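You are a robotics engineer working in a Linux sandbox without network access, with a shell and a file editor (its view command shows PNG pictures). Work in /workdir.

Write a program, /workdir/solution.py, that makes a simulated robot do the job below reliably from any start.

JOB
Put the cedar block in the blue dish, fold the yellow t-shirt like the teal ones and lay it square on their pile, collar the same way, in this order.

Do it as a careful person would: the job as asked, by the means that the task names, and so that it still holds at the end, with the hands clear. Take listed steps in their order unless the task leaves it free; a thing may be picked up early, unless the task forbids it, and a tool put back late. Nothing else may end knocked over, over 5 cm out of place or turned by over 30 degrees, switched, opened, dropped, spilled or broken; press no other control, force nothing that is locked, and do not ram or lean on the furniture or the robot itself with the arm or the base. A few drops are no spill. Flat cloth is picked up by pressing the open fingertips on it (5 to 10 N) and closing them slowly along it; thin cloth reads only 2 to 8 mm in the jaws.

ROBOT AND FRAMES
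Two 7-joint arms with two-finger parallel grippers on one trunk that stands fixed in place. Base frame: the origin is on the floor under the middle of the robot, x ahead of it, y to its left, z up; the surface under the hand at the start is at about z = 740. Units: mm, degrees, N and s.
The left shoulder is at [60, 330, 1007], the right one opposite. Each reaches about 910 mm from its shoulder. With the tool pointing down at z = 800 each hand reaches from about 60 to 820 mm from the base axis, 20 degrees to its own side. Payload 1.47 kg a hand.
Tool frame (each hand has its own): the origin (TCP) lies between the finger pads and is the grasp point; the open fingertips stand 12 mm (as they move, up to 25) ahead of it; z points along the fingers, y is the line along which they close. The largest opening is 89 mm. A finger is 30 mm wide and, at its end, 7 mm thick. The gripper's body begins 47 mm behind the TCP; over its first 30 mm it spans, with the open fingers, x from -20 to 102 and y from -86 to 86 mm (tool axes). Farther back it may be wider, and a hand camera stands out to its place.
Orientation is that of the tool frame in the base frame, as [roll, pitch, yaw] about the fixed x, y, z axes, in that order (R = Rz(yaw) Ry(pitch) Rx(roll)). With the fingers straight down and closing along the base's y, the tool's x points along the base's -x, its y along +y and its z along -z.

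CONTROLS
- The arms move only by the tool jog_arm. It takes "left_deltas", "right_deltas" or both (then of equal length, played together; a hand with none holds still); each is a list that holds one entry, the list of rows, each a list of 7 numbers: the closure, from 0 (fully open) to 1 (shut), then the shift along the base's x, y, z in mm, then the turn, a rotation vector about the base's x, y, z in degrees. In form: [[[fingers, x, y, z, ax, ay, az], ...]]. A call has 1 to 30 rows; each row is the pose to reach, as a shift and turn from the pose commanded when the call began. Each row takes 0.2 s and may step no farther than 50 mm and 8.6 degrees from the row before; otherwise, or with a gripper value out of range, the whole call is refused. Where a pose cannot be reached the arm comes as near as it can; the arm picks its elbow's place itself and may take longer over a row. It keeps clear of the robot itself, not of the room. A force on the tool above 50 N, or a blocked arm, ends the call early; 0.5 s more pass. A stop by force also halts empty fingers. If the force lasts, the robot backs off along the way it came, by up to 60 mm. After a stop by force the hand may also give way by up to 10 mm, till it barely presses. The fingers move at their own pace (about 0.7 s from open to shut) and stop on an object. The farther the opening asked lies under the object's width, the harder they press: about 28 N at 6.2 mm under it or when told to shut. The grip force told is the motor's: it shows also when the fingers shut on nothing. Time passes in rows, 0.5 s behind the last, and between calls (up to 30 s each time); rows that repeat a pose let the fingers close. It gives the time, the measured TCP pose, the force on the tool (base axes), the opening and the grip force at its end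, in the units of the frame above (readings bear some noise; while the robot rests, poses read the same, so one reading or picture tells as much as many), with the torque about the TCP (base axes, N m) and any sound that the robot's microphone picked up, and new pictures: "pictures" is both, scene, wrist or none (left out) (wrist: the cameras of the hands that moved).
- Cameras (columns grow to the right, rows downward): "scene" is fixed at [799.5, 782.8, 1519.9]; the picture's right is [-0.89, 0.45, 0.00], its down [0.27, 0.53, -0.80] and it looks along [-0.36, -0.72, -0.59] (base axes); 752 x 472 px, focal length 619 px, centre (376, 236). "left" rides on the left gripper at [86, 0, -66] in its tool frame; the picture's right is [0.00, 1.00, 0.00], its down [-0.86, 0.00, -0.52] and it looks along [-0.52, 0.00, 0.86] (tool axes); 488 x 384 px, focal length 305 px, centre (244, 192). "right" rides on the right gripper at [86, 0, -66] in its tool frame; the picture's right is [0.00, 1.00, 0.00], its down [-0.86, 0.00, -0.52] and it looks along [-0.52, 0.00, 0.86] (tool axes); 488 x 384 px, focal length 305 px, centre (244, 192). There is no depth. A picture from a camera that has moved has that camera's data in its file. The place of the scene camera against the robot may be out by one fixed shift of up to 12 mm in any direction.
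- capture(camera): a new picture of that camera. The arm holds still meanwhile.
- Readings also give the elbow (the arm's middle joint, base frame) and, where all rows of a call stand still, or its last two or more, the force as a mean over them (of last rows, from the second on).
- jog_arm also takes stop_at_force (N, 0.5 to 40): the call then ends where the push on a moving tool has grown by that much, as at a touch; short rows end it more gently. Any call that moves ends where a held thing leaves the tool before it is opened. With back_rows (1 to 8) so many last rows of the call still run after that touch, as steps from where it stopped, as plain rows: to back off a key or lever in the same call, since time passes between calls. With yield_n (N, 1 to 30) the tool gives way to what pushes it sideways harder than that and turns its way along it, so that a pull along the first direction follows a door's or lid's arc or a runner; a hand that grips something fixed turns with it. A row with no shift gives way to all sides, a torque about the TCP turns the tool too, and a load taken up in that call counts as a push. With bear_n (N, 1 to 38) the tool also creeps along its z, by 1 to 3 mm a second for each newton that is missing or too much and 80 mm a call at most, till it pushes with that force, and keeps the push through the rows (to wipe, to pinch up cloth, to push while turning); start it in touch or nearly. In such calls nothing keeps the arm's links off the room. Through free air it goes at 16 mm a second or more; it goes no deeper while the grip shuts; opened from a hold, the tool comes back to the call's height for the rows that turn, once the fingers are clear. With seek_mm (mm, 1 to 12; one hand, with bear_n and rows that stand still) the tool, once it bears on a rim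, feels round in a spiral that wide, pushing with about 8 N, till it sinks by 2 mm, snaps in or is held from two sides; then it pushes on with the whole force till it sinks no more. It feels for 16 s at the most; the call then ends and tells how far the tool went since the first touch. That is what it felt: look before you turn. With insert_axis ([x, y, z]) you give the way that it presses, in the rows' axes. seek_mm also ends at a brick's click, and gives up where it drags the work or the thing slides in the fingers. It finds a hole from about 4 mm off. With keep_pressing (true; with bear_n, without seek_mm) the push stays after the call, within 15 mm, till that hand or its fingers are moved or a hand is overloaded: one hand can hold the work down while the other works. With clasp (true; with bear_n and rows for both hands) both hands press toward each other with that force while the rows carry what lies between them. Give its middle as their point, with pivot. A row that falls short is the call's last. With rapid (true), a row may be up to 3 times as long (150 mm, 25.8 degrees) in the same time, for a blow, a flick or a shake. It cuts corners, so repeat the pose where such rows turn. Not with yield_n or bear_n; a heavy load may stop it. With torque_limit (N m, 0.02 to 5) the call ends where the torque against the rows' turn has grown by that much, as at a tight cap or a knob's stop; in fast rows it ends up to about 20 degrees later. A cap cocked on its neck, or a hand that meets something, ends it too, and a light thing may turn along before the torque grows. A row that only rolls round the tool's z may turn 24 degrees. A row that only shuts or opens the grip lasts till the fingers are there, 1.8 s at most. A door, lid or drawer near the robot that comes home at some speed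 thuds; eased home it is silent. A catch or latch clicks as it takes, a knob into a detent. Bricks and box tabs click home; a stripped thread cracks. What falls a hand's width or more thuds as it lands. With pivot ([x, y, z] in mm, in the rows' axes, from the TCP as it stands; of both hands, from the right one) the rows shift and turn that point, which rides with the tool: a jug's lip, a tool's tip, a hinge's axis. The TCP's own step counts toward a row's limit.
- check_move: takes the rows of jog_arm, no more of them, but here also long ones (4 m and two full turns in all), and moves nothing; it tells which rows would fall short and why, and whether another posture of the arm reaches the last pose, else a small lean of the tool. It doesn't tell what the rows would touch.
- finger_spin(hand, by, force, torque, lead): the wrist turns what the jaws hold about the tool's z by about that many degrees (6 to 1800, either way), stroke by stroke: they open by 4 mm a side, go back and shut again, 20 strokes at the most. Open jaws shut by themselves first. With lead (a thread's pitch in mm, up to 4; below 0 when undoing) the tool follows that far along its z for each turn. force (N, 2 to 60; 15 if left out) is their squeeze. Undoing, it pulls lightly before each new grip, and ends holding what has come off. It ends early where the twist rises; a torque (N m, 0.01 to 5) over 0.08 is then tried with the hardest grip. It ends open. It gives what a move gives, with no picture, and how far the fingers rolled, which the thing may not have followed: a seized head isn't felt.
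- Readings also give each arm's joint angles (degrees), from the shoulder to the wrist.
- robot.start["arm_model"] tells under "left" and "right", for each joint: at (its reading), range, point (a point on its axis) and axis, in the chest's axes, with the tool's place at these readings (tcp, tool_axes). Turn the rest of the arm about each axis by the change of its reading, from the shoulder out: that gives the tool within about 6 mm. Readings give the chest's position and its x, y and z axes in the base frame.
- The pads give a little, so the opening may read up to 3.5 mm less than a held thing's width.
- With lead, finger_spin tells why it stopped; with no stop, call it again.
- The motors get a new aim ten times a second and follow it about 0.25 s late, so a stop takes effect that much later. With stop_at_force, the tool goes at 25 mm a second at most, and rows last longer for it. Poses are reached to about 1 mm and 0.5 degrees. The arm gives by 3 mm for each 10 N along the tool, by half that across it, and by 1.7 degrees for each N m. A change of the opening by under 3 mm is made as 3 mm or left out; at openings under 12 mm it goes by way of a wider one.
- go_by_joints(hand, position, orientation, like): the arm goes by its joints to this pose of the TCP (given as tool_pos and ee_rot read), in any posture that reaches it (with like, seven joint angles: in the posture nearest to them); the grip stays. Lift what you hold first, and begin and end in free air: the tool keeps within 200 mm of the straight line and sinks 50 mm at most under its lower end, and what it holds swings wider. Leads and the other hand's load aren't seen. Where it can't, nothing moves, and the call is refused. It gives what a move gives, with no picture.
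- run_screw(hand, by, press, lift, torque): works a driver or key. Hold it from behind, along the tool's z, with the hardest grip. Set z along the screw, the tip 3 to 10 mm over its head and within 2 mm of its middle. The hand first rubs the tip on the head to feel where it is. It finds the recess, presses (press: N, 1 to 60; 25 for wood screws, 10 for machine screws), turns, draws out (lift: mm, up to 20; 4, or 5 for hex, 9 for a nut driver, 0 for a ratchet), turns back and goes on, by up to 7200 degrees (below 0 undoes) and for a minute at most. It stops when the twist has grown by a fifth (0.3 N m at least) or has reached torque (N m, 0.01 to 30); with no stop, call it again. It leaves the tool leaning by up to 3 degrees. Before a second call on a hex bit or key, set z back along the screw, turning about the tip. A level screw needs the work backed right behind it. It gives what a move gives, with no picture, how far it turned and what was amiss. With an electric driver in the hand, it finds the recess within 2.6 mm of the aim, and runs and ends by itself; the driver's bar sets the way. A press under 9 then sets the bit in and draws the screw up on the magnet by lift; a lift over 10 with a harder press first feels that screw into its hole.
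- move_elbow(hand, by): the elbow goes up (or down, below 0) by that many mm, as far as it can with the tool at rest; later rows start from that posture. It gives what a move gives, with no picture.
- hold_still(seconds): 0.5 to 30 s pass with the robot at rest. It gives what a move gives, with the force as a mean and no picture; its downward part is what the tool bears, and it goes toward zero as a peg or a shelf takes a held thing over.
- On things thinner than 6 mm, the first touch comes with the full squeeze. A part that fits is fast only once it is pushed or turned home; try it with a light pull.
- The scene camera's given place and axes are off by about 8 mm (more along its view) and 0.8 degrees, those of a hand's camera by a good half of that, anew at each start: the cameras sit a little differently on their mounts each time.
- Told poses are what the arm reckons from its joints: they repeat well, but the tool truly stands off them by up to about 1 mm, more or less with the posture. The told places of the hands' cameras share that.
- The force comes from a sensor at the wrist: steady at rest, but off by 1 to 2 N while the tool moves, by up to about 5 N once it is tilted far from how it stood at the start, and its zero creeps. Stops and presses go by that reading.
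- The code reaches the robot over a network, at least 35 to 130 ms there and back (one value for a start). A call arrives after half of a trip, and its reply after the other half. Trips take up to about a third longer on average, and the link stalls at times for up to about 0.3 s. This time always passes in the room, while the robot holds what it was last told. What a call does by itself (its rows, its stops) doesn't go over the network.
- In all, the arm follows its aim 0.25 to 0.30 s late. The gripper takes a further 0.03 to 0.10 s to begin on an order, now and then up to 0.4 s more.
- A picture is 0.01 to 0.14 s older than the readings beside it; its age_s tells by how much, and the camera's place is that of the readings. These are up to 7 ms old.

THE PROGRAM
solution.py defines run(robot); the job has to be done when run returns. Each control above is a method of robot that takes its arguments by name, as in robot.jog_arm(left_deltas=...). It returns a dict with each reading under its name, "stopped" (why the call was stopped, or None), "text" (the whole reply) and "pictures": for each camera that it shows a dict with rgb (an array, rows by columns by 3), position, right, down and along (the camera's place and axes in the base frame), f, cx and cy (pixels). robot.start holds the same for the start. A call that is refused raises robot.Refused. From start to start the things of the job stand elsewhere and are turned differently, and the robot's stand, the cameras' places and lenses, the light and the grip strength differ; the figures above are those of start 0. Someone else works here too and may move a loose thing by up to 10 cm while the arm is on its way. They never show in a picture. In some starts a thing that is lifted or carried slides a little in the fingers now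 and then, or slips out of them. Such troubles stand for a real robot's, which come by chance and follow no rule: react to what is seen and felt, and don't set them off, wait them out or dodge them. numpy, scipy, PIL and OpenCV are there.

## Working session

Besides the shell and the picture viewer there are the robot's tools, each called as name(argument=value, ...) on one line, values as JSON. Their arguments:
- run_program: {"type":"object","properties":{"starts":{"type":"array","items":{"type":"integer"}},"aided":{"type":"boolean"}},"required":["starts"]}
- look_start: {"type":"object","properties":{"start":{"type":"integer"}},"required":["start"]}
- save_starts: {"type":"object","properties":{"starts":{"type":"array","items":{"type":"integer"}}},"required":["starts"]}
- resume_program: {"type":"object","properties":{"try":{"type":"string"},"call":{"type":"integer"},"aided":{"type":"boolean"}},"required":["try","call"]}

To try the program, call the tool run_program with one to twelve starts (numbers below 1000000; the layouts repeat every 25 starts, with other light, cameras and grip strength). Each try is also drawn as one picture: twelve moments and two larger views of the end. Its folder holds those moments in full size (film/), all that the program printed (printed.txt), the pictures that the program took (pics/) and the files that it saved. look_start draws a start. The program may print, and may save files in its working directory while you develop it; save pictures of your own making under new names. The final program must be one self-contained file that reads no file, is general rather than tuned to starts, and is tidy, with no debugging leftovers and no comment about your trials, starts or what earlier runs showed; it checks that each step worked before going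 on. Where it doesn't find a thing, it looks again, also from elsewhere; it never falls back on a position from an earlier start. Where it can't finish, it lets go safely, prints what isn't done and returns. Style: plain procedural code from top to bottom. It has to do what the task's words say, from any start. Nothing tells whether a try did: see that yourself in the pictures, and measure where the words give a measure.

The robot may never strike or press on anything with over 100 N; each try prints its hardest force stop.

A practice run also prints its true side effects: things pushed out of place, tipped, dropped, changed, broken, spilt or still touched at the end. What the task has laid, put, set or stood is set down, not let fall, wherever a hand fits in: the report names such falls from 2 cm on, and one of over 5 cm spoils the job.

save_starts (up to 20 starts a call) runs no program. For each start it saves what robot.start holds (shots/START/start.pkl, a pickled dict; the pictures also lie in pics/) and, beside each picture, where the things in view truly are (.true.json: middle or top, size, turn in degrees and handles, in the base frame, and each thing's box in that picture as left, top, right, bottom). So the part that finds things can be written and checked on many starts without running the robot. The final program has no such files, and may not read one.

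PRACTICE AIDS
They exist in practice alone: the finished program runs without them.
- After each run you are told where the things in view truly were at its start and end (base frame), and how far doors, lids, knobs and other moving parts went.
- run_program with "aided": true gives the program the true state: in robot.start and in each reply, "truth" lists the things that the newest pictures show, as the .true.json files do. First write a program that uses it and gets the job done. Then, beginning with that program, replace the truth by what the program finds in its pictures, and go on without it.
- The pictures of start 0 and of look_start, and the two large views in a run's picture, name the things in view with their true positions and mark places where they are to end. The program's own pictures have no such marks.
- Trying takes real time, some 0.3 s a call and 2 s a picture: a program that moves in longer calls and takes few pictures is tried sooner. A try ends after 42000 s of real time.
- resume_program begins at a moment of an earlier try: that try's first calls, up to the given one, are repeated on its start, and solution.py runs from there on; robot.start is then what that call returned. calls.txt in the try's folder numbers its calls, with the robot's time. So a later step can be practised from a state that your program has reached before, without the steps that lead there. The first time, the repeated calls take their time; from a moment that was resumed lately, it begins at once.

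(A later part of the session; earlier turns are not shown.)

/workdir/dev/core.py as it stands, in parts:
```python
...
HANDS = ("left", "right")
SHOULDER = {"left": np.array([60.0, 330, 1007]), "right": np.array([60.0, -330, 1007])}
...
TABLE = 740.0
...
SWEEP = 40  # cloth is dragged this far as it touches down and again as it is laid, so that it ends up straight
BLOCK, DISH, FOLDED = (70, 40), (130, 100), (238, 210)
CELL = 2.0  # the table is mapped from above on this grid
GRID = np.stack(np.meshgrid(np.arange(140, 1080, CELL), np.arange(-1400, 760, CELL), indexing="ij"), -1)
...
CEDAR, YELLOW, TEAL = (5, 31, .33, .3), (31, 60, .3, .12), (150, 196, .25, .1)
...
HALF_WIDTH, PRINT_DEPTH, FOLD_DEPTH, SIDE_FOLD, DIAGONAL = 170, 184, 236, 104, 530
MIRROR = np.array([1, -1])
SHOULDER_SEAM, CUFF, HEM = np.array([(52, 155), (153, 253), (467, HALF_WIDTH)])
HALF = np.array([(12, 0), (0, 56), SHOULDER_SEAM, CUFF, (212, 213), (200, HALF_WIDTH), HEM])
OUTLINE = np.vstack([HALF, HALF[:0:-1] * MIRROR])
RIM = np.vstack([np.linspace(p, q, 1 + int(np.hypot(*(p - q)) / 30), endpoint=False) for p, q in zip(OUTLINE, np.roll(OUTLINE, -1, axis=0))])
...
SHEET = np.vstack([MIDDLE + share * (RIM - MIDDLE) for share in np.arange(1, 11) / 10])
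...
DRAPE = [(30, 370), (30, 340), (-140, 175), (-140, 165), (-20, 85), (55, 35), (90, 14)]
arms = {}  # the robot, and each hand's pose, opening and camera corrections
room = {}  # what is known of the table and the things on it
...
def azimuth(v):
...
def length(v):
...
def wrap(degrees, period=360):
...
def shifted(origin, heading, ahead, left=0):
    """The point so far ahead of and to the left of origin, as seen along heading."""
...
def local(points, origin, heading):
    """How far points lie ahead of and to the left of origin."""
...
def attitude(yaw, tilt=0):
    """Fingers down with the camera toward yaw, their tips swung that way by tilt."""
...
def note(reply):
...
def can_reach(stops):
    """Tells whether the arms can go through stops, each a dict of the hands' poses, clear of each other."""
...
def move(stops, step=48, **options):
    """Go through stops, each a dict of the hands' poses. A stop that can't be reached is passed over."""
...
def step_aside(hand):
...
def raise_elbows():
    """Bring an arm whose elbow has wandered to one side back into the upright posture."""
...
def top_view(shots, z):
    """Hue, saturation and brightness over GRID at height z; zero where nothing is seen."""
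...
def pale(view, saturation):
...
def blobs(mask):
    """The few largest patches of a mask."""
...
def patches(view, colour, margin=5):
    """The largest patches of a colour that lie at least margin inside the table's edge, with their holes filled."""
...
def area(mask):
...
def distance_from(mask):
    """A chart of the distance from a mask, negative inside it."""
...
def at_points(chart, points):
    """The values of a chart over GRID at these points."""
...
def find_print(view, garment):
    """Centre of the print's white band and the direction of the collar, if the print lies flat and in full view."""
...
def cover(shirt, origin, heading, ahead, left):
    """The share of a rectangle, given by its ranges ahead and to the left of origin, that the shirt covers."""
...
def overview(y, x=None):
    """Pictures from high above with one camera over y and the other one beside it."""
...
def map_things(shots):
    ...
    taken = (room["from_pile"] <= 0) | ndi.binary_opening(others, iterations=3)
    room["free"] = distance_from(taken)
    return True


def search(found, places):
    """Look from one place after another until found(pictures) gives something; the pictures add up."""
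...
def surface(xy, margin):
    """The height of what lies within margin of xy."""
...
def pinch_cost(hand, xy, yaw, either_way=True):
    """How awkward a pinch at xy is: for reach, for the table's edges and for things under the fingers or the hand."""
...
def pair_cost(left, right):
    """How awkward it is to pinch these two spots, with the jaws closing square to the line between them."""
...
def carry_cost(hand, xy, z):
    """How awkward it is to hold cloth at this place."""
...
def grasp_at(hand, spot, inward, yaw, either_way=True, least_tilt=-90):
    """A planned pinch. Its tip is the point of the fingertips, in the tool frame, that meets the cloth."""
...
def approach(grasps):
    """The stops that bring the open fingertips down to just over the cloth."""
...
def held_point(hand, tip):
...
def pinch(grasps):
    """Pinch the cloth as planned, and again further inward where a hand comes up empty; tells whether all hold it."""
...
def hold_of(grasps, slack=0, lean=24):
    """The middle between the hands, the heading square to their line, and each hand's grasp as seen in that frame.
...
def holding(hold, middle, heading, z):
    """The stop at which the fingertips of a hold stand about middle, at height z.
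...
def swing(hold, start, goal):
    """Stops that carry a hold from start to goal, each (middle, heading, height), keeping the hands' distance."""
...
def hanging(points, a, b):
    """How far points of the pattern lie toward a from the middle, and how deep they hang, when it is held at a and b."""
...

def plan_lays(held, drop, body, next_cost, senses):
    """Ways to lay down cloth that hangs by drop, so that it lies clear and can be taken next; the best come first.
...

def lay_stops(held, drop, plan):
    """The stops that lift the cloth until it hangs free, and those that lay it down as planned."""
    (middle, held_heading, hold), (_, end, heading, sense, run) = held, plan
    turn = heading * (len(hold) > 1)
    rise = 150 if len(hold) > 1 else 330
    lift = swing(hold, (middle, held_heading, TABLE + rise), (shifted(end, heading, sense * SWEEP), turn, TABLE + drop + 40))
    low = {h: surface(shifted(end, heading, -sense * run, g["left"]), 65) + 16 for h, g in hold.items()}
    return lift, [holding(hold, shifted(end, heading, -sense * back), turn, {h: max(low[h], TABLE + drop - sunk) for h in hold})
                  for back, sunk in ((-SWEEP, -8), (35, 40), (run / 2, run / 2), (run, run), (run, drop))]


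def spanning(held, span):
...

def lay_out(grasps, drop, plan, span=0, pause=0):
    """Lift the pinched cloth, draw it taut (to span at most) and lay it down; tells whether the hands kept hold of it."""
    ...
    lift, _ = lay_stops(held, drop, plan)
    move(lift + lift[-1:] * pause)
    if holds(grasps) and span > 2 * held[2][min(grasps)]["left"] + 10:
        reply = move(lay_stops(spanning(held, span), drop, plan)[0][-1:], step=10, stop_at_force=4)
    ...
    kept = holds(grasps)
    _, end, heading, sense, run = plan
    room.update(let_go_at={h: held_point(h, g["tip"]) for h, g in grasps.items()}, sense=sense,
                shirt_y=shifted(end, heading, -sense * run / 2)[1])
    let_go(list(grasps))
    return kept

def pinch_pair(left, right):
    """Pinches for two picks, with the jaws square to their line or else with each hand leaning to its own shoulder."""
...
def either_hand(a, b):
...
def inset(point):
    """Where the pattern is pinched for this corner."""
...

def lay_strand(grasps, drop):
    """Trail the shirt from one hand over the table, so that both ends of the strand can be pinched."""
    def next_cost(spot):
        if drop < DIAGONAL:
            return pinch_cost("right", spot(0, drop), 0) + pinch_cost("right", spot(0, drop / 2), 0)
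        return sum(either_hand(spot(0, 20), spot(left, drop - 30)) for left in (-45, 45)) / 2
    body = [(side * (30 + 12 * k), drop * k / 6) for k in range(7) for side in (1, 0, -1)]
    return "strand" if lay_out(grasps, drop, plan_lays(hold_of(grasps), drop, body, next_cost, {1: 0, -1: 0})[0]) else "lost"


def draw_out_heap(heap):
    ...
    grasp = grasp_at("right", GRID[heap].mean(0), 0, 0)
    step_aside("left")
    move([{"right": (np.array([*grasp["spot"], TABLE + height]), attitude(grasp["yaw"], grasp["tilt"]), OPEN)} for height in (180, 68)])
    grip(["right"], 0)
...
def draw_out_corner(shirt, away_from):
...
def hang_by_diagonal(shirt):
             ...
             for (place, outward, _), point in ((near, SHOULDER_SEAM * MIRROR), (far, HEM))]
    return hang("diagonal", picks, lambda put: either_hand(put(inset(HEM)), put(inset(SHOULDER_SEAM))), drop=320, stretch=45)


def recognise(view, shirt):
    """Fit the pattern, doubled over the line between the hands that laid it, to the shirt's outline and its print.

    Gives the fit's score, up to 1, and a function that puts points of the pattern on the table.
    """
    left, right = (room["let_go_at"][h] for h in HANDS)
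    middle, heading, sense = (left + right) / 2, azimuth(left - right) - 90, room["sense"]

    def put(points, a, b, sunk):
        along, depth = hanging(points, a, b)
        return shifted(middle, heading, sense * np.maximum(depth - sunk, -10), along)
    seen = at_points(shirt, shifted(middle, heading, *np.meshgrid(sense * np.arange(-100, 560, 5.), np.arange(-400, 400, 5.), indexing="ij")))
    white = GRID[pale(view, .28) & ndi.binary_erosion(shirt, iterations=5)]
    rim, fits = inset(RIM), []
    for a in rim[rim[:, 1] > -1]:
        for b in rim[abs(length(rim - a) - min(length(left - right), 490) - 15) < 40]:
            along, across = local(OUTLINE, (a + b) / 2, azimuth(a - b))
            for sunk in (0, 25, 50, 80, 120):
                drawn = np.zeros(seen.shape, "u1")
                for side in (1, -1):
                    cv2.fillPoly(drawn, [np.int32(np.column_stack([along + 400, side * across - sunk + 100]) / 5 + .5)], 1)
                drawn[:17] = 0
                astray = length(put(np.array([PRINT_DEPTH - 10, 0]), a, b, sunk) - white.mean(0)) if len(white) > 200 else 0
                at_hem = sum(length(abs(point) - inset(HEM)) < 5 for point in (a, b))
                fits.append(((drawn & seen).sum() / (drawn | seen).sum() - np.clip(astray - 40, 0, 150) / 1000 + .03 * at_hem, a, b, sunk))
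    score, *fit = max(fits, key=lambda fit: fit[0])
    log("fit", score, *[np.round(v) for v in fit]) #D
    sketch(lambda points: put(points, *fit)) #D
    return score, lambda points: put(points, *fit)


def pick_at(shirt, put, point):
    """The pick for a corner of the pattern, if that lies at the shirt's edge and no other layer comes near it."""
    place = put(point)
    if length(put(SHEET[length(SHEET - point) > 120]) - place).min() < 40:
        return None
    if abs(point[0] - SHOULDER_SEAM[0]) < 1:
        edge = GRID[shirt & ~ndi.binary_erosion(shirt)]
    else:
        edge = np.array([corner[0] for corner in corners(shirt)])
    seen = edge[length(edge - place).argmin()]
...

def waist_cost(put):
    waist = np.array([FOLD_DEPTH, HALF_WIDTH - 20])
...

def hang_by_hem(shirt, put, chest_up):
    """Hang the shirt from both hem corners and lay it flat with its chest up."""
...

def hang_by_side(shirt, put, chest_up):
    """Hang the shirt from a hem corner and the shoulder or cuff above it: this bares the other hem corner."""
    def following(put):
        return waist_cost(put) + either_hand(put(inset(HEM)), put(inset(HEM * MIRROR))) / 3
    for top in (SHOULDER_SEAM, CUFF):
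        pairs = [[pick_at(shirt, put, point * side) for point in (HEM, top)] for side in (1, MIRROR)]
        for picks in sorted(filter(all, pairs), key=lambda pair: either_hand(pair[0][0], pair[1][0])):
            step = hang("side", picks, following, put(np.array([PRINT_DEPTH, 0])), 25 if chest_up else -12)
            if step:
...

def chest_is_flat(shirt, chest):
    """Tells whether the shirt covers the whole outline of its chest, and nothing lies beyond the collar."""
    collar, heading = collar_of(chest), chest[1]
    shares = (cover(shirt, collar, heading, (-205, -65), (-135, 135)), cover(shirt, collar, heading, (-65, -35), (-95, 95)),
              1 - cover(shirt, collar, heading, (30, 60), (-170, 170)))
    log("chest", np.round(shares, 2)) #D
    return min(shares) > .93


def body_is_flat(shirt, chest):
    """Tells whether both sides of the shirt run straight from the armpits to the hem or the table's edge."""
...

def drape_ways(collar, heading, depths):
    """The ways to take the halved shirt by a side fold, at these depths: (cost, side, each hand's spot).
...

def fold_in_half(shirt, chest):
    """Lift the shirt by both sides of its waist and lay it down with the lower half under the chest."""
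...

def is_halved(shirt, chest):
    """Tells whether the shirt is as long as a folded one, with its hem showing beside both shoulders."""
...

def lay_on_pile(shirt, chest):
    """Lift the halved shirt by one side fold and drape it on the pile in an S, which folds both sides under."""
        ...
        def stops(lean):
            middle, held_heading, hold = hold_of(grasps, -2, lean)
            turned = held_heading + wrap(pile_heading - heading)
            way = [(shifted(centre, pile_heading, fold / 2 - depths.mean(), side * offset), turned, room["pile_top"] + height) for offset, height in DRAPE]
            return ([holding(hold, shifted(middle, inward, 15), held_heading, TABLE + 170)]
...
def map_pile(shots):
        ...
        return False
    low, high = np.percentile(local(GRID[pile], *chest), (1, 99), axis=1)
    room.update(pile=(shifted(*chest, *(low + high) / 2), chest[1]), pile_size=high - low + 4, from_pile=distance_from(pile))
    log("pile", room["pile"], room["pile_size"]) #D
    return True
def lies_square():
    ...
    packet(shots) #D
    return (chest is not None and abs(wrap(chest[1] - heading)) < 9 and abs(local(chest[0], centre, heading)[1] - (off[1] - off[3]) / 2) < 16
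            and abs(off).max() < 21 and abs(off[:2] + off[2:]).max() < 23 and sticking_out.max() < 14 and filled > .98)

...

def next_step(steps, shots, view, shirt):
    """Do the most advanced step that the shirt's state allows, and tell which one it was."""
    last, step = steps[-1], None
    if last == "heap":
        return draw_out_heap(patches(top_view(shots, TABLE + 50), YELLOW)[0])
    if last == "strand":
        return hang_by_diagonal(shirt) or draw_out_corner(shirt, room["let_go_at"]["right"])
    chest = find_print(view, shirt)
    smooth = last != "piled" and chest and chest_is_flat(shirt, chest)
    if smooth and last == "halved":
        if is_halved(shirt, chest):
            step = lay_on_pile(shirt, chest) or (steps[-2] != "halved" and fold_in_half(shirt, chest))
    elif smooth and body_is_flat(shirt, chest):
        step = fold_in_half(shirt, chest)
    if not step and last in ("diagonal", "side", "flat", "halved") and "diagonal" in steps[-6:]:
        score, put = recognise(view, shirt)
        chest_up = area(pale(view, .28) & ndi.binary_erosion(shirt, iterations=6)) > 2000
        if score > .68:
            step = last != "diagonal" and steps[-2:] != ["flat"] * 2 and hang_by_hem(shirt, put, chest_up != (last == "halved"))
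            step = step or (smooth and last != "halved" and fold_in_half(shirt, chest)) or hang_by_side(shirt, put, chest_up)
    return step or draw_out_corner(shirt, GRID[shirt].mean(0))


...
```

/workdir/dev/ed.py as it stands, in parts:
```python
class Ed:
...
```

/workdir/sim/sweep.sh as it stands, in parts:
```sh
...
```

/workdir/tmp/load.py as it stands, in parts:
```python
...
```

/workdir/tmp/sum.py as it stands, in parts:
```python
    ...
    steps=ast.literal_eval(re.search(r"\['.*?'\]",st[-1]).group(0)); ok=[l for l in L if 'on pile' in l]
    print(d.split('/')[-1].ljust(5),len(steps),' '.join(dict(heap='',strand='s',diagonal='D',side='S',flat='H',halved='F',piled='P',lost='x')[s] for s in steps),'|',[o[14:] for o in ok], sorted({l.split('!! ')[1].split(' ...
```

```bash
cd /workdir; cat dev/ed.py; cat > tmp/e1.py <<'E'
import sys; sys.path.insert(0,'/workdir/dev')
from ed import Ed
e=Ed()
e('''SWEEP = 40  # cloth is dragged this far as it touches down and again as it is laid, so that it ends up straight
''','''SWEEP = 75  # hanging cloth is drawn this far sideways as it touches down, so that its end trails behind
''')
e("BLOCK, DISH, FOLDED = (70, 40), (130, 100), (238, 210)","BLOCK, DISH, FOLDED = (70, 40), (130, 100), (243, 214)")
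e("170, 184, 236, 104, 530","170, 184, 238, 105, 530")
e("DRAPE = [(30, 370), (30, 340), (-140, 175), (-140, 165), (-20, 85), (55, 35), (90, 14)]","DRAPE = [(30, 370), (30, 350), (-135, 192), (-135, 182), (-20, 95), (55, 40), (92, 14)]")
e.func("step_aside",'''def make_ready(hand, bearing):
    """Put an arm into its upright posture, with the hand held out at this bearing from the shoulder."""
    place = [*shifted(SHOULDER[hand][:2], bearing, min(560, room.get("back", 1000) - 220)), TABLE + 300]
    try:
        note(arms["robot"].go_by_joints(hand=hand, position=[float(v) for v in place], orientation=[180, -10, bearing],
                                        like=[bearing, 10, 0, 95, 0, 80, 0]))
    except arms["robot"].Refused as refusal:
        log("ready refused", refusal) #D
        move([{hand: (np.array(place), attitude(bearing, 10), arms[hand]["gap"])}])


def take_turn(hand):
    """Make one hand ready for work and put the other one out of its way."""
    other = HANDS[hand == "left"]
    make_ready(other, 25 if other == "left" else -25)
    make_ready(hand, -25 if hand == "left" else 10)


def both_ready():
    make_ready("right", -5)
    make_ready("left", -25)
''')
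e.func("raise_elbows","")
e('''    raise_elbows()
''','')
e('''    step_aside(HANDS[hand == "left"])
    width =''','''    take_turn(hand)
    width =''')
e.func("find_print",'''def find_print(view, garment):
    """Centre of the print's white band and the direction of the collar, if the print lies flat and in full view."""
    printed = pale(view, .28) & ndi.binary_erosion(garment, iterations=4)
    white = [GRID[b] for b in blobs(printed & (view[..., 2] > .7 * view[printed, 2].max(initial=0)))[:2]]
    if len(white) < 2 or len(white[1]) * CELL ** 2 < 600:
        return None
    band, sun = sorted(white, key=lambda points: -np.trace(np.cov(points.T)))
    centre = band.mean(0)
    heading = azimuth(np.linalg.eigh(np.cov(band.T))[1][:, 0])
    heading += 180 * (local(sun.mean(0), centre, heading)[0] < 0)
    up, aside = local(sun.mean(0), centre, heading)
    log("print", centre.round(), round(wrap(heading), 1), "sun", round(up), round(aside), "band", np.ptp(local(band, centre, heading), axis=1).round(), len(band) * 4, len(sun) * 4) #D
    if 36 < up < 66 and abs(aside) < 12 and np.ptp(local(band, centre, heading)[1]) > 88:
        return centre, wrap(heading)
    return None
''')
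e.save()
E
cp dev/core.py dev/core_v2.py; python3 tmp/e1.py; cat > tmp/t1.py <<'E'
exec(open('/workdir/tmp/load.py').read())
g['log']=print
for f in ['012_start20/s05','012_start20/s06','012_start8/s09','012_start9/s12','012_start3/s10','012_start3/s11','012_start0/s07','012_start20/s07','012_start8/s11']:
    d=load('/workdir/runs/%s.pkl'%f); v=g['top_view'](d['shots'],745); sh=g['patches'](v,g['YELLOW'],-70)[0]
    print(f,end=' '); c=g['find_print'](v,sh); T=d['truth'][0]; 
    if c: print('   neck rel collar',np.round(g['local'](np.array(T['neck'][:2]),g['collar_of'](c),c[1])),'hems',[np.round(g['local'](np.array(p[:2]),g['collar_of'](c),c[1])) for p in T['own_corners'][:2]])
    v=g['top_view'](d['shots'],778); g['find_print'](v,g['patches'](v,g['TEAL'])[0])
E
python3 tmp/t1.py
```

```text
class Ed:
    def __init__(s,f='/workdir/dev/core.py'): s.f=f; s.s=open(f).read()
    def __call__(s,a,b):
        assert s.s.count(a)==1,(a,s.s.count(a)); s.s=s.s.replace(a,b)
    def func(s,name,new):
        import re
        m=re.search(r'^def %s\(.*?(?=^\S|\Z)'%name,s.s,re.S|re.M)
        i=m.start(); m2=re.compile(r'^\S',re.M).search(s.s,s.s.index('\n',i)+1); j=m2.start() if m2 else len(s.s)
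        s.s=s.s[:i]+(new.strip('\n')+'\n\n\n' if new else '')+s.s[j:]
    def save(s): open(s.f,'w').write(s.s)
012_start20/s05 print [ 615. -279.] 2.1 sun 51 -1 band [ 22. 114.] 2120 1344
   neck rel collar [ 4. -5.] hems [array([-468.,  148.]), array([-468., -130.])]
print [543.  77.] -0.4 sun 54 2 band [ 24. 114.] 2312 1472
012_start20/s06 print [ 529. -216.] 81.2 sun 52 -4 band [ 22. 113.] 2184 1372
   neck rel collar [  4. -18.] hems [array([-464.,  144.]), array([-463., -146.])]
print [543.  77.] -0.0 sun 54 2 band [ 24. 114.] 2320 1468
012_start8/s09 print [ 494. -264.] 84.0 sun 52 -1 band [ 23. 119.] 2252 1348
   neck rel collar [-10.   1.] hems [array([-367.,  133.]), array([-408., -170.])]
print [484.  19.] -3.2 sun 54 2 band [ 22. 112.] 2172 1452
012_start9/s12 print [ 584. -259.] -0.4 sun 50 7 band [ 21. 110.] 1956 1200
   neck rel collar [ 5. 26.] hems [array([-380.,  134.]), array([-377., -152.])]
print [461.  93.] -5.8 sun 54 3 band [ 23. 114.] 2140 1436
012_start3/s10 print [ 602. -176.] 92.2 sun 50 -4 band [ 22. 109.] 1972 1176
   neck rel collar [-19. -10.] hems [array([-462.,  154.]), array([-470., -173.])]
print [517.  97.] -24.8 sun 53 1 band [ 23. 114.] 2100 1412
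012_start3/s11 print [ 380. -271.] -3.3 sun 51 6 band [ 22. 109.] 1856 1192
   neck rel collar [-3. 25.] hems [array([-105.,   93.]), array([ -39., -110.])]
print [516.  95.] -24.8 sun 53 2 band [ 24. 114.] 2140 1448
012_start0/s07 print [ 682. -341.] -142.4 sun 50 5 band [ 20. 112.] 2036 1280
   neck rel collar [-8. 14.] hems [array([-220.,  -95.]), array([-446., -193.])]
print [531. -10.] 13.0 sun 55 3 band [ 26. 118.] 2460 1572
012_start20/s07 print [ 438. -313.] 19.0 sun 53 -1 band [ 24. 116.] 2312 1364
   neck rel collar [  7. -13.] hems [array([ -3., 157.]), array([ -25., -171.])]
print [542.  79.] -1.1 sun 53 2 band [ 24. 112.] 2244 1464
012_start8/s11 print [ 452. -404.] 42.3 sun 54 0 band [ 23. 119.] 2352 1376
   neck rel collar [ 6. -6.] hems [array([ -9., 153.]), array([ -20., -176.])]
print [485.  22.] -3.2 sun 53 -1 band [ 23. 114.] 1964 1332
```

```bash
cd /workdir; cat > tmp/e2.py <<'E'
import sys; sys.path.insert(0,'/workdir/dev')
from ed import Ed
e=Ed()
e('''    """Centre of the print's white band and the direction of the collar, if the print lies flat and in full view."""''',
  '''    """Centre of the print's white band, direction of the collar and the cloth's shear, if the print lies flat in full view."""''')
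e("        return centre, wrap(heading)\n","        return centre, wrap(heading), aside / up\n")
e('''    low, high = np.percentile(local(GRID[pile], *chest), (1, 99), axis=1)
    room.update(pile=(shifted(*chest, *(low + high) / 2), chest[1]), pile_size=high - low + 4, from_pile=distance_from(pile))
''','''    low, high = np.percentile(local(GRID[pile], *chest[:2]), (1, 99), axis=1)
    room.update(pile=(shifted(*chest[:2], *(low + high) / 2), chest[1]), from_pile=distance_from(pile))
    room.update(pile_size=high - low + 4) #D
''')
e('''    room["free"] = distance_from(taken)
''','''    room["free"] = distance_from(taken)
    room["clutter"] = (np.clip(15 - room["free"], 0, 60) + 4 * np.clip(15 - room["from_pile"], 0, 40)
                       + 10 * np.maximum(0, 130 - length(GRID - room["dish"])) + 4 * np.maximum(0, GRID[..., 0] + 20 - room["back"]))
''')
e.func("plan_lays",'''def plan_lays(held, drop, least_run, body, next_cost, senses):
    """Ways to lay down cloth that hangs by drop, so that it lies clear and can be taken next.

    The hands run sideways while they sink; after a short run the cloth's low end is bunched or hangs over the table's
    edge. Places on the cloth are given as (left, depth): body lists some, and next_cost is handed a function that puts
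    them on the table. A way is (cost, where the hands finish, their heading, the sense in which the cloth then lies
    from them along it, the length of their run).
    """
    _, held_heading, hold = held
    places = GRID[::10, ::10][(room["inside"][::10, ::10] > 20) & (abs(GRID[::10, ::10, 1] - room["work_y"]) < 500)]
    full_run, plans = drop + SWEEP + 40, []
    for heading in range(-100, 101, 10):
        turn = heading * (len(hold) > 1)

        def hands_cost(middle, z):
            cost = 0
            for hand, g in hold.items():
                xy = shifted(middle, heading, 0, g["left"])
                twist = abs(turn + g["yaw"] - azimuth(xy - SHOULDER[hand][:2]))
                cost = cost + carry_cost(hand, xy, z) + np.maximum(0, twist - 130) ** 2 / 20
                if z < TABLE + 100:
                    cost = cost + np.clip(45 - at_points(room["from_pile"], xy), 0, 45) / 2 + np.maximum(0, 25 - at_points(room["inside"], xy)) ** 2 / 40
            return cost
        finish = (turn / 70) ** 4 + ((turn - held_heading) / 90) ** 4 + hands_cost(places, TABLE + 40)
        for sense, reluctance in senses.items():
            def spot(left, depth):
                return shifted(places, heading, sense * depth, left)
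            overhang = np.maximum(0, room["front"] - spot(body[:, :1], body[:, 1:])[..., 0]).mean(0)
            cost = finish + reluctance + next_cost(spot) + (overhang / 7) ** 2
            for run in np.linspace(least_run, full_run, 4):
                start = spot(0, run)
                swept = at_points(room["clutter"], spot(body[:, :1], body[:, 1:] * (run - SWEEP / 2) / drop)).mean(0)
                total = cost + swept + hands_cost(start, TABLE + drop + 30) + ((full_run - run) / np.where(start[:, 0] < room["front"], 70, 40)) ** 2
                plans.append((total.min(), places[total.argmin()], heading, sense, run))
    return sorted(plans, key=lambda plan: plan[0])
''')
e.func("lay_stops",'''def lay_stops(held, drop, plan):
    """The stops that lift the cloth until it hangs free, and those that lay it down as planned."""
    (middle, held_heading, hold), (_, finish, heading, sense, run) = held, plan
    turn = heading * (len(hold) > 1)
    rise = 150 if len(hold) > 1 else 330
    lift = swing(hold, (middle, held_heading, TABLE + rise), (shifted(finish, heading, sense * run), turn, TABLE + drop + 40))
    low = {h: surface(shifted(finish, heading, 0, g["left"]), 65) + 16 for h, g in hold.items()}
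    slope = min(run - SWEEP, drop - 30)
    return lift, [holding(hold, shifted(finish, heading, sense * ahead), turn, {h: max(low[h], TABLE + height) for h in hold})
                  for ahead, height in ((run, drop + 8), (run - SWEEP, drop - 40), (slope, slope - 20), (slope / 2, slope / 2 - 15), (0, 0))]
''')
e('''    _, end, heading, sense, run = plan
    room.update(let_go_at={h: held_point(h, g["tip"]) for h, g in grasps.items()}, sense=sense,
                shirt_y=shifted(end, heading, -sense * run / 2)[1])
''','''    _, finish, heading, sense, run = plan
    room.update(let_go_at={h: held_point(h, g["tip"]) for h, g in grasps.items()}, sense=sense, laid=run - SWEEP / 2,
                shirt_y=shifted(finish, heading, sense * drop / 2)[1])
''')
e.func("pinch_pair",'''def pinch_pair(picks, leaning=()):
    """Pinches for the two hands' picks, with the jaws square to their line or else leaning to the hand's own shoulder."""
    line = azimuth(picks[0][0] - picks[1][0])
    return {h: grasp_at(h, spot, inward, azimuth(spot - SHOULDER[h][:2]) - 20 * np.sign(SHOULDER[h][1]), False, 30) if h in leaning
            else grasp_at(h, spot, inward, line) for h, (spot, inward, _) in zip(HANDS, picks)}


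def pinches_in_reach(picks):
    near = HANDS[int(picks[1][0][0] < picks[0][0][0])]
    styles = (pinch_pair(picks, leaning) for leaning in ((), (near,), HANDS))
    return next((grasps for grasps in styles if can_reach(approach(grasps))), None)
''')
e.func("hang",'''def hangs(name, picks, following, bias=0, lead=None, face=0, drop=None, least_run=None, stretch=25):
    """The ways to lift the shirt at two picks, each (spot, inward azimuth, point of the pattern), and to lay it afresh.

    following costs the next pinches, given a function that puts points of the pattern on the table. The face that is
    uppermost toward lead stays so if face is positive and goes under if it is negative; its size tells how much that
    matters.
    """
    ways = []
    for left, right in (picks, picks[::-1]):
        awkward = pair_cost(left[0], right[0])
        if awkward > 300:
            continue
        span = max(length(left[0] - right[0]), length(left[2] - right[2]) * (stretch > 0))
        held = spanning(hold_of(pinch_pair((left, right))), span)
        body = np.column_stack(hanging(SHEET, left[2], right[2]))
        depth = drop or body[:, 1].max()
        body = np.unique(np.round(body / 70), axis=0) * 70
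        sense = 1 if lead is None else int(np.sign(local(lead, *held[:2])[0] * (face or 1)))
        plans = plan_lays(held, depth, least_run or depth + 10, body, lambda spot: following(lambda point: spot(*hanging(point, left[2], right[2]))),
                          {sense: 0, -sense: abs(face)} if abs(face) < 500 else {sense: 0})
        order = (left, right)
        ways += [dict(cost=bias + awkward / 2 + plan[0], name=name, picks=order, span=span, stretch=stretch, drop=depth, plan=plan) for plan in plans]
    return ways


def hang(ways):
    """Carry out the cheapest of the ways that the arms can do. Gives its name or "lost", or None if there is none."""
    ways, pinches, tried = sorted((way for way in ways if way["cost"] < 400), key=lambda way: way["cost"]), {}, []
    if ways:
        both_ready()
    for way in ways:
        picks, plan = way["picks"], way["plan"]
        if any(other["picks"] is picks and other["plan"][2:4] == plan[2:4] and other["plan"][4] < plan[4] + 80 for other in tried):
            continue
        if id(picks) not in pinches:
            pinches[id(picks)] = pinches_in_reach(picks)
        grasps = pinches[id(picks)]
        if not grasps:
            continue
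        log(way["name"], "cost", round(way["cost"]), "drop", round(way["drop"]), [p[2].round() for p in picks], plan) #D
        if can_reach(approach(grasps) + sum(lay_stops(spanning(hold_of(grasps), way["span"]), way["drop"], plan), [])):
            room["held_by"] = [pick[2] for pick in picks]
            span = (way["span"] + way["stretch"]) * (way["stretch"] > 0)
            return way["name"] if pinch(grasps) and lay_out(grasps, way["drop"], plan, span) else "lost"
        tried.append(way)
        if len(tried) == 16:
            break
    return None
''')
e("def lay_out(grasps, drop, plan, span=0, pause=0):","def lay_out(grasps, drop, plan, span=0):")
e("    move(lift + lift[-1:] * pause)\n","    move(lift + lift[-1:] * 2)\n")
e.func("lay_strand",'''def lay_strand(grasps, drop):
    """Trail the shirt from one hand over the table, so that both ends of the strand can be pinched."""
    def next_cost(spot):
        if drop < DIAGONAL:
            return pinch_cost("right", spot(0, drop), 0) + pinch_cost("right", spot(0, drop / 2), 0)
        return sum(either_hand(spot(0, 20), spot(left, drop - 30)) for left in (-45, 45)) / 2
    body = np.array([(side * (30 + 12 * k), drop * k / 6) for k in range(7) for side in (1, 0, -1)])
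    plan = plan_lays(hold_of(grasps), drop, drop, body, next_cost, {1: 0, -1: 0})[0]
    return "strand" if lay_out(grasps, drop, plan) else "lost"
''')
e('''    step_aside("left")
    move([{"right": (np''','''    take_turn("right")
    move([{"right": (np''')
e('''    step_aside("left")
    return lay_strand''','''    take_turn("right")
    return lay_strand''')
e('''    return hang("diagonal", picks, lambda put: either_hand(put(inset(HEM)), put(inset(SHOULDER_SEAM))), drop=320, stretch=45)
''','''
    def following(put):
        ends = [put(pick[2]) for pick in picks]
        return sum(np.minimum(*(either_hand(put(inset(corner)), end) for end in ends)) for corner in (SHOULDER_SEAM, HEM * MIRROR)) / 2
    return hang(hangs("diagonal", picks, following, drop=320, least_run=300, stretch=45))
''')
e.func("recognise",'''def recognise(view, shirt):
    """Fit the pattern, doubled over the line between the hands that laid it, to the shirt's outline and its print.

    Gives the fit's score, up to 1, and a function that puts points of the pattern on the table.
    """
    left, right = (room["let_go_at"][h] for h in HANDS)
    middle, heading, sense = (left + right) / 2, azimuth(left - right) - 90, room["sense"]

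    def put(points, a, b, sunk):
        along, depth = hanging(points, a, b)
        return shifted(middle, heading, sense * np.clip(depth - sunk, -10, room["laid"] + 20), along)
    depths, alongs = np.meshgrid(np.arange(-100, room["laid"], 5.), np.arange(-400, 400, 5.), indexing="ij")
    window = shifted(middle, heading, sense * depths, alongs)
    on_table = at_points(room["inside"], window) > 0
    seen = at_points(shirt, window) & on_table
    white = GRID[pale(view, .28) & ndi.binary_erosion(shirt, iterations=5)]
    rim, fits = inset(RIM), []
    for a in rim[rim[:, 1] > -1]:
        for b in rim[abs(length(rim - a) - min(length(left - right), 490) - 15) < 40]:
            along, across = local(OUTLINE, (a + b) / 2, azimuth(a - b))
            meant = sum(length(abs(point) - abs(aim)) < 5 for point, aim in zip((a, b), room["held_by"]))
            at_hem = sum(length(abs(point) - inset(HEM)) < 5 for point in (a, b))
            for sunk in (0, 25, 50, 80, 120):
                drawn = np.zeros(seen.shape, "u1")
                for side in (1, -1):
                    cv2.fillPoly(drawn, [np.int32(np.column_stack([along + 400, side * across - sunk + 100]) / 5 + .5)], 1)
                drawn[:17] = 0
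                astray = length(put(np.array([PRINT_DEPTH - 10, 0]), a, b, sunk) - white.mean(0)) if len(white) > 200 else 0
                overlap = (drawn & seen).sum() / ((drawn & on_table) | seen).sum()
                fits.append((overlap - np.clip(astray - 40, 0, 150) / 1000 + (.03 * at_hem if length(left - right) > 420 else .03 * meant), a, b, sunk))
    score, *fit = max(fits, key=lambda fit: fit[0])
    log("fit", score, *[np.round(v) for v in fit]) #D
    sketch(lambda points: put(points, *fit)) #D
    return score, lambda points: put(points, *fit)


def is_bare(put, point):
    """Tells whether no other layer of the shirt comes near this point of the pattern."""
    return length(put(SHEET[length(SHEET - point) > 120]) - put(point)).min() > 40
''')
e('''    if length(put(SHEET[length(SHEET - point) > 120]) - place).min() < 40:
''','''    if not is_bare(put, point) or at_points(room["inside"], place) < 0:
''')
e.func("waist_cost","")
e.func("hang_by_hem","")
e.func("hang_by_side",'''def opening_hangs(shirt, put, chest_up, face):
    """The ways to hang the shirt from the two ends of one of its four sides, so that it lies open with its chest up."""
    def following(put):
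        again = np.minimum(*(either_hand(put(inset(corner)), put(inset(corner * MIRROR))) for corner in (HEM, SHOULDER_SEAM)))
        return np.minimum(1.5 * either_hand(put(WAIST), put(WAIST * MIRROR)), 60 + again) + again / 3
    picks = {(name, side): pick_at(shirt, put, corner * [1, side])
             for name, corner in (("shoulder", SHOULDER_SEAM), ("cuff", CUFF), ("hem", HEM)) for side in (1, -1)}
    sides = [("shoulders", ("shoulder", 1), ("shoulder", -1), 0, 290), ("hem", ("hem", 1), ("hem", -1), 10, 400)]
    sides += [("side", ("shoulder" if picks["shoulder", side] else "cuff", side), ("hem", side), 15, None) for side in (1, -1)]
    return [way for name, a, b, bias, least_run in sides if picks[a] and picks[b]
            for way in hangs(name, [picks[a], picks[b]], following, bias, put(np.array([PRINT_DEPTH, 0])), face if chest_up else -face, least_run=least_run)]
''')
e("HALF = np.array(","WAIST = np.array([FOLD_DEPTH, HALF_WIDTH - 20])\nHALF = np.array(")
e.func("collar_of",'''def on_chest(chest, depth, left=0):
    """Where a point of the pattern lies, going by the print."""
    centre, heading, shear = chest
    return shifted(centre, heading, PRINT_DEPTH - depth, left + shear * max(0, PRINT_DEPTH - depth))
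''')
e.func("chest_is_flat",'''def chest_is_flat(shirt, chest):
    """Tells whether the shirt covers the whole outline of its chest, and nothing lies beyond the collar."""
    collar, heading = on_chest(chest, 0), chest[1]
    shares = (cover(shirt, collar, heading, (-205, -65), (-125, 125)), cover(shirt, collar, heading, (-65, -35), (-95, 95)),
              1 - cover(shirt, collar, heading, (30, 60), (-170, 170)))
    log("chest", np.round(shares, 2)) #D
    return min(shares) > .93
''')
e.func("body_is_flat","")
e.func("drape_ways",'''def drape_ways(spots_of, heading, depths, sides=(1, -1)):
    """The ways to take the halved shirt by a side fold, at these depths: (cost, side, each hand's spot).

    spots_of puts a point of the pattern on the table. The first hand takes the collar end.
    """
    centre, pile_heading = room["pile"]
    ways = []
    for side in sides:
        for order in (HANDS, HANDS[::-1]):
            spots = {h: spots_of(depth, side * SIDE_FOLD) for h, depth in zip(order, depths)}
            cost = sum(pinch_cost(h, spots[h], heading, False) for h in HANDS)
            for hand, depth in zip(order, depths):
                cost = cost + sum(carry_cost(hand, shifted(centre, pile_heading, FOLD_DEPTH / 2 - depth, side * offset),
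                                             room["pile_top"] + height) for offset, height in DRAPE) / 3
            square = 90 if order[0] == "right" else -90
            ways.append((cost + (wrap(heading + square) / 55) ** 4 + ((pile_heading + square) / 70) ** 4, side, spots))
    return ways
''')
e.func("fold_in_half",'''def drape_cost(put):
    """How awkward it would be to take the halved shirt to the pile from where put has it."""
    top = put(np.array([0, 0]))
    heading = azimuth(top - put(np.array([FOLD_DEPTH, 0])))[0]
    ways = drape_ways(lambda depth, left: shifted(top, heading, -depth, left), heading, (44, FOLD_DEPTH - 15))
    costs = np.array([way[0] for way in ways])
    return costs.min(0) + np.minimum(costs.reshape(2, 2, -1).min(1).max(0), 60) / 2


def halving_hangs(shirt, chest, least_width):
    """The ways to lift the shirt by both sides of its waist and to lay it down with the lower half under the chest."""
    heading = chest[1]
    waist = on_chest(chest, min(FOLD_DEPTH, PRINT_DEPTH + reach_of(shirt, chest[0], heading + 180, 120) - 18))
    edges = {side: min(reach_of(shirt, waist, heading + 90 * side, 15), HALF_WIDTH + 3) for side in (1, -1)}
    log("waist", waist.round(), edges) #D
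    if min(edges.values()) < least_width:
        return []
    picks = [(shifted(waist, heading, 0, side * (edge - 20)), heading - 90 * side, np.array([FOLD_DEPTH, side * (edge - 20)]))
             for side, edge in edges.items()]
    return hangs("halved", picks, drape_cost, 0, on_chest(chest, 0), 1000, least_run=FOLD_DEPTH + 50, stretch=0)
''')
e.func("is_halved",'''def halved_sides(shirt, chest):
    """If the shirt is as long as a folded one, the sides at which its hem shows beside the shoulder."""
    collar, heading = on_chest(chest, 0), chest[1]
    size = reach_of(shirt, collar, heading + 180, 90) + max(0, reach_of(shirt, collar, heading, 90))
    hem = {side: cover(shirt, collar, heading, (-36, -26), sorted((side * 125, side * 140))) for side in (1, -1)}
    log("halved", size, hem) #D
    return [side for side in hem if hem[side] > .7 and abs(size - FOLDED[0]) < 18]
''')
e('''def lay_on_pile(shirt, chest):''','''def lay_on_pile(shirt, chest, sides):''')
e('''    collar, heading = collar_of(chest), chest[1]
    fold = reach_of(shirt, collar, heading + 180, 90)
    depths = np.array([44, fold - 22])
    map_pile(look_at_pile())
    overview(room["shirt_y"])
    centre, pile_heading = room["pile"]
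    for cost, side, spots in sorted(drape_ways(collar, heading, depths), key=lambda way: way[0]):
''','''    heading = chest[1]
    fold = PRINT_DEPTH + reach_of(shirt, chest[0], heading + 180, 90)
    depths = np.array([44, fold - 22])
    map_pile(look_at_pile())
    both_ready()
    centre, pile_heading = room["pile"]
    for cost, side, spots in sorted(drape_ways(lambda *point: on_chest(chest, *point), heading, depths, sides), key=lambda way: way[0]):
''')
e('''            turned = held_heading + wrap(pile_heading - heading)
            way = [(shifted(centre, pile_heading, fold / 2 - depths.mean(), side * offset)''','''            turned = held_heading + wrap(pile_heading - azimuth(spots[first] - spots[second]))
            way = [(shifted(centre, pile_heading, fold / 2 - depths.mean() - 5, side * offset)''')
e('''            step_aside(HANDS[hand == "left"])
            lay_strand''','''            make_ready(HANDS[hand == "left"], -25 if hand == "left" else 25)
            lay_strand''')
e('''    step_aside(HANDS[hand == "left"])
    return list(photos''','''    take_turn(hand)
    return list(photos''')
e('''    return (chest is not None and abs(wrap(chest[1] - heading)) < 9 and abs(local(chest[0], centre, heading)[1] - (off[1] - off[3]) / 2) < 16
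            and abs(off).max() < 21 and abs(off[:2] + off[2:]).max() < 23 and sticking_out.max() < 14 and filled > .98)''',
'''    return (chest is not None and abs(wrap(chest[1] - heading)) < 9 and abs(local(chest[0], centre, heading)[1] - (off[1] - off[3]) / 2) < 18
            and abs(off).max() < 20 and abs(off[:2] + off[2:]).max() < 21 and (sticking_out < [17, 14, 14, 14]).all() and filled > .98)''')
e.func("next_step",'''def next_step(steps, shots, view, shirt):
    """Do the most advanced step that the shirt's state allows, and tell which one it was."""
    last, step = steps[-1], None
    if last == "heap":
        return draw_out_heap(patches(top_view(shots, TABLE + 50), YELLOW)[0])
    if last == "strand":
        return hang_by_diagonal(shirt) or draw_out_corner(shirt, room["let_go_at"]["right"])
    chest = find_print(view, shirt)
    if last == "halved":
        if chest and chest_is_flat(shirt, chest):
            sides = halved_sides(shirt, chest)
            step = (sides and lay_on_pile(shirt, chest, sides)) or (steps[-2] != "halved" and hang(halving_hangs(shirt, chest, 130)))
    elif last not in ("lost", "piled"):
        score, put = recognise(view, shirt)
        tries = steps[::-1].index("diagonal")
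        if score > .68 and chest and tries and all(is_bare(put, WAIST * [1, side]) for side in (1, -1)):
            step = hang(halving_hangs(shirt, chest, 145 if tries < 2 else 125))
        if score > .68 and tries < 4 and not step:
            chest_up = area(pale(view, .28) & ndi.binary_erosion(shirt, iterations=6)) > 1000
            step = hang(opening_hangs(shirt, put, chest_up, 150 if tries else 25))
    return step or draw_out_corner(shirt, GRID[shirt].mean(0))
''')
e.save()
E
python3 tmp/e2.py; grep -n "step_aside\|collar_of" dev/core.py
sed -i "s/side='S',flat='H'/side='S',flat='H',hem='H',shoulders='T'/" tmp/sum.py
cat > tmp/geo.py <<'E'
exec(open('/workdir/tmp/load.py').read())
sys.path.insert(0,'/workdir/sim'); import ast,re,time
src=open('/workdir/sim/world.py').read()
for n in ('FRONT','PILE','DISH'): exec(re.search(r'^%s = .*'%n,src,re.M).group(0))
globals().update({k:v for k,v in g.items() if not k.startswith('__')})
def setup(k):
    F=FRONT[k]; px,py,pa=PILE[k]; c=np.array([F+px,py]); a,l=local(GRID,c,pa+90); pile=(abs(a)<122)&(abs(l)<107)
    low,high=np.array([F,py-950]),np.array([F+575,py+450]); dish=np.array([F+DISH[k][0],DISH[k][1]])
    sh=(abs(GRID[...,0]-F-200)<158)&(abs(GRID[...,1]-py+770)<139); dm=length(GRID-dish)<70
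    room.update(front=F,back=F+575,inside=np.minimum(GRID-low,high-GRID).min(2),from_pile=distance_from(pile),free=distance_from(pile|sh|dm),dish=dish,pile=(c,pa+90),pile_top=781,work_y=py-380)
    s=open('/workdir/dev/core.py').read(); exec(re.search(r'room\["clutter"\] = .*?\)\)\n',s,re.S).group(0))
def fol():
    s=open('/workdir/dev/core.py').read(); import textwrap
    exec(textwrap.dedent(re.search(r'    def following\(put\):\n        again.*?/ 3\n',s,re.S).group(0)),g); return g['following']
def table(k):
    setup(k); out=[]; pc=g['pair_cost']; f=fol(); S,H=inset(SHOULDER_SEAM),inset(HEM)
    for name,a,b,fo,lr,drop in (('T',S,S*MIRROR,f,290,None),('H',H,H*MIRROR,f,400,None),('Sh',H,S,f,None,None),('Ss',S,H,f,None,None),('F',WAIST,WAIST*MIRROR,drape_cost,288,None)):
        span=length(a-b); L=(np.array([500,-100.]),0,a); R=(np.array([500,-100-span]),0,b); ways=[w for w in hangs(name,[L,R],fo,0,least_run=lr) if w['picks'][0] is L]
        base=pc(L[0],R[0])/2
        for sense in (-1,1):
            w=min((w for w in ways if w['plan'][3]==sense),key=lambda w:w['cost']); p=w['plan']
            out.append('%s%s %3d (%d,%d,%d,%d)'%(name,'+-'[sense<0],w['cost']-base,p[1][0]-room['front'],p[1][1],p[2],p[4]))
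    return out
if __name__=='__main__':
    for k in map(int,sys.argv[1:]): t=time.time(); print(k,' '.join(table(k)),round(time.time()-t,1))
E
python3 tmp/geo.py 20 0 9 11 15 16 17 21 23 7 4 12
```

```text
Traceback (most recent call last):
  File "/workdir/tmp/geo.py", line 25, in <module>
    for k in map(int,sys.argv[1:]): t=time.time(); print(k,' '.join(table(k)),round(time.time()-t,1))
                                                                    ~~~~~^^^
  File "/workdir/tmp/geo.py", line 16, in table
    setup(k); out=[]; pc=g['pair_cost']; f=fol(); S,H=inset(SHOULDER_SEAM),inset(HEM)
    ~~~~~^^^
  File "/workdir/tmp/geo.py", line 8, in setup
    low,high=np.array([F,py-950]),np.array([F+575,py+450]); dish=np.array([F+DISH[k][0],DISH[k][1]])
                                                                             ~~~~^^^
IndexError: tuple index out of range
```

```bash
cd /workdir; sed -i "s/^globals().update.*/DISHES=DISH; globals().update({k:v for k,v in g.items() if not k.startswith('__')})/; s/F+DISH\[k\]\[0\],DISH\[k\]\[1\]/F+DISHES[k][0],DISHES[k][1]/" tmp/geo.py; python3 tmp/geo.py 20 0 9 11 15 16 17 21 23 7 4 12
```

```text
20 T-   2 (345,-240,30,437) T+  12 (165,-460,70,437) H-   4 (385,-240,20,454) H+  18 (185,-440,80,454) Sh-  16 (385,-280,0,406) Sh+  17 (45,-260,0,406) Ss-  12 (345,-340,0,406) Ss+  13 (245,-400,90,441) F-  16 (225,-60,80,353) F+  16 (165,-260,70,288) 4.6
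0 T-   4 (320,-300,30,437) T+  22 (60,-340,10,363) H-   6 (360,-280,30,454) H+  35 (180,-480,80,454) Sh-  29 (340,-340,-10,406) Sh+  33 (220,-460,90,406) Ss-  23 (340,-340,0,441) Ss+  44 (220,-460,90,406) F-  20 (180,-140,80,309) F+  28 (180,-360,90,288) 3.7
9 T-   2 (350,-240,30,511) T+  19 (150,-480,70,437) H-   4 (370,-220,20,508) H+  25 (170,-460,80,454) Sh-  14 (350,-260,0,406) Sh+  19 (230,-400,90,441) Ss-  14 (350,-320,0,441) Ss+  23 (230,-380,100,406) F-  14 (210,-60,90,309) F+  23 (170,-280,80,288) 3.8
11 T-   3 (315,-260,30,511) T+  25 (155,-400,60,363) H-   6 (335,-220,20,508) H+  36 (155,-480,70,454) Sh-  18 (355,-240,0,441) Sh+  30 (215,-380,90,406) Ss-  17 (335,-320,0,441) Ss+  29 (215,-400,100,441) F-  21 (175,-80,90,309) F+  24 (175,-300,90,309) 3.7
15 T-   4 (325,-300,30,437) T+  28 (65,-340,10,363) H-   5 (365,-260,20,508) H+  33 (165,-480,80,454) Sh-  24 (345,-280,0,406) Sh+  29 (225,-440,90,406) Ss-  24 (345,-340,0,441) Ss+  36 (205,-420,100,406) F-  28 (185,-140,80,309) F+  27 (165,-340,90,288) 3.9
16 T-   9 (275,-320,40,363) T+  41 (115,-480,30,290) H-  17 (295,-320,40,400) H+  64 (175,-500,70,400) Sh- 113 (335,-400,-10,406) Sh+ 104 (35,-340,0,406) Ss- 106 (335,-400,0,441) Ss+ 106 (215,-460,90,406) F-  49 (235,-260,60,309) F+ 111 (35,-420,0,288) 3.7
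17 T-  25 (265,-380,30,437) T+  51 (145,-460,50,290) H-  33 (285,-400,20,454) H+  78 (185,-440,80,400) Sh-  95 (345,-260,-10,406) Sh+ 109 (25,-240,0,406) Ss- 100 (345,-280,10,511) Ss+ 108 (205,-400,100,406) F-  44 (225,-220,60,309) F+  54 (25,-360,0,288) 3.7
21 T-   2 (315,-160,30,511) T+  19 (155,-380,80,437) H-   7 (335,-140,20,508) H+  26 (175,-420,80,508) Sh-  12 (355,-160,0,406) Sh+  25 (35,-160,0,406) Ss-  12 (335,-240,0,406) Ss+  22 (215,-340,100,441) F-  27 (175,0,90,353) F+  21 (175,-220,90,331) 4.1
23 T-  13 (280,-320,30,437) T+  41 (100,-420,30,290) H-  22 (300,-340,30,454) H+  66 (180,-440,80,400) Sh-  70 (400,-100,10,511) Sh+  82 (40,-180,0,406) Ss-  83 (360,-260,-10,441) Ss+ 114 (240,-420,90,406) F-  46 (220,-220,70,288) F+  52 (160,-400,70,288) 4.1
7 T-  30 (320,-460,20,363) T+  33 (60,-480,10,363) H-  27 (420,-420,10,454) H+  62 (200,-460,80,563) Sh-  66 (360,-460,-10,406) Sh+  72 (40,-260,0,406) Ss-  51 (360,-460,-10,406) Ss+  66 (200,-300,100,441) F-  47 (260,-320,50,309) F+  47 (160,-480,60,288) 3.7
4 T-  68 (265,-240,40,363) T+  79 (165,-520,70,437) H-  62 (305,-220,40,400) H+ 104 (165,-520,70,400) Sh-  71 (405,-320,0,476) Sh+ 114 (45,-340,0,406) Ss-  82 (405,-360,0,511) Ss+  88 (205,-420,90,406) F-  91 (225,-360,60,288) F+ 123 (25,-340,0,288) 3.6
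12 T-  72 (265,-400,40,290) T+  84 (125,-500,40,290) H-  99 (405,-320,20,400) H+ 144 (45,-400,0,400) Sh- 120 (425,-380,10,441) Sh+ 157 (45,-360,0,406) Ss- 128 (445,-400,0,476) Ss+ 120 (205,-500,90,406) F-  96 (245,-340,60,288) F+  97 (25,-540,0,288) 4.3
```

```bash
cd /workdir; timeout 575 sim/sweep.sh F "MOST_STEPS=10" 20 0 9 17 23 11; cut -c1-400 tmp/F.txt; python3 tmp/sum.py F
```

```text
The shirt does not lie folded on the pile.
0 t 322 active 117 real 117 11 ['heap', 'strand', 'strand', 'diagonal', 'hem', 'halved', 'piled', 'strand', 'strand', 'diagonal']  ['on pile off [-23.  16.  10.   0.] out [4. 1. 6. 1.] 1.0 [-75.   4.   0.]'] ('TRUE', [-319, -97, -487, -18, 741, 775], [-281, -434], [-274, -295]) []
The shirt does not lie folded on the pile.
20 t 309 active 126 real 119 10 ['heap', 'strand', 'strand', 'diagonal', 'strand', 'diagonal', 'shoulders', 'strand', 'diagonal', 'shoulders']  [] ('TRUE', [-292, 53, -615, -166, 741, 774], [-213, -286], [-179, -385]) []
/workdir/sim/world.py:28: RuntimeWarning: divide by zero encountered in scalar divide
  w = np.clip(room / .3, .02, 1); J = J * w; e *= min(1, 80 / np.linalg.norm(e))
The shirt does not lie folded on the pile.
17 t 305 active 122 real 111 10 ['heap', 'strand', 'strand', 'diagonal', 'hem', 'strand', 'strand', 'diagonal', 'side', 'strand']  [] ('TRUE', [-243, 137, -361, -1, 741, 773], [53, -327], [-6, -187]) ['hands close']
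The shirt does not lie folded on the pile.
9 t 327 active 127 real 117 11 ['heap', 'strand', 'strand', 'diagonal', 'strand', 'diagonal', 'shoulders', 'shoulders', 'halved', 'piled']  ['on pile off [-17.  15.   5.   8.] out [5. 8. 3. 1.] 1.0 [-69.  -4.   0.]'] ('TRUE', [110, 323, -233, 62, 741, 797], [276, -103], [171, -8]) []
The shirt does not lie folded on the pile.
23 t 307 active 114 real 93 10 ['heap', 'lost', 'strand', 'strand', 'diagonal', 'strand', 'diagonal', 'hem', 'strand', 'diagonal']  [] ('TRUE', [-143, 231, -296, 133, 741, 809], [141, -269], [78, -117]) ['hands close']
The shirt does not lie folded on the pile.
11 t 306 active 119 real 105 10 ['heap', 'strand', 'strand', 'diagonal', 'side', 'strand', 'diagonal', 'strand', 'strand', 'lost']  [] ('TRUE', [-233, -37, -454, 7, 716, 782], [-142, -436], [-165, -272]) ['hands close']
done
0_0   10  s s D H F P s s D | ['off [-23.  16.  10.   0.] out [4. 1. 6. 1.] 1.0 [-75.   4.   0.]'] []
9_0   10  s s D s D T T F P | ['off [-17.  15.   5.   8.] out [5. 8. 3. 1.] 1.0 [-69.  -4.   0.]'] []
11_0  10  s s D S s D s s x | [] ['hands close']
17_0  10  s s D H s s D S s | [] ['hands close']
20_0  10  s s D s D T s D T | [] []
23_0  10  x s s D s D H s D | [] ['hands close']
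```

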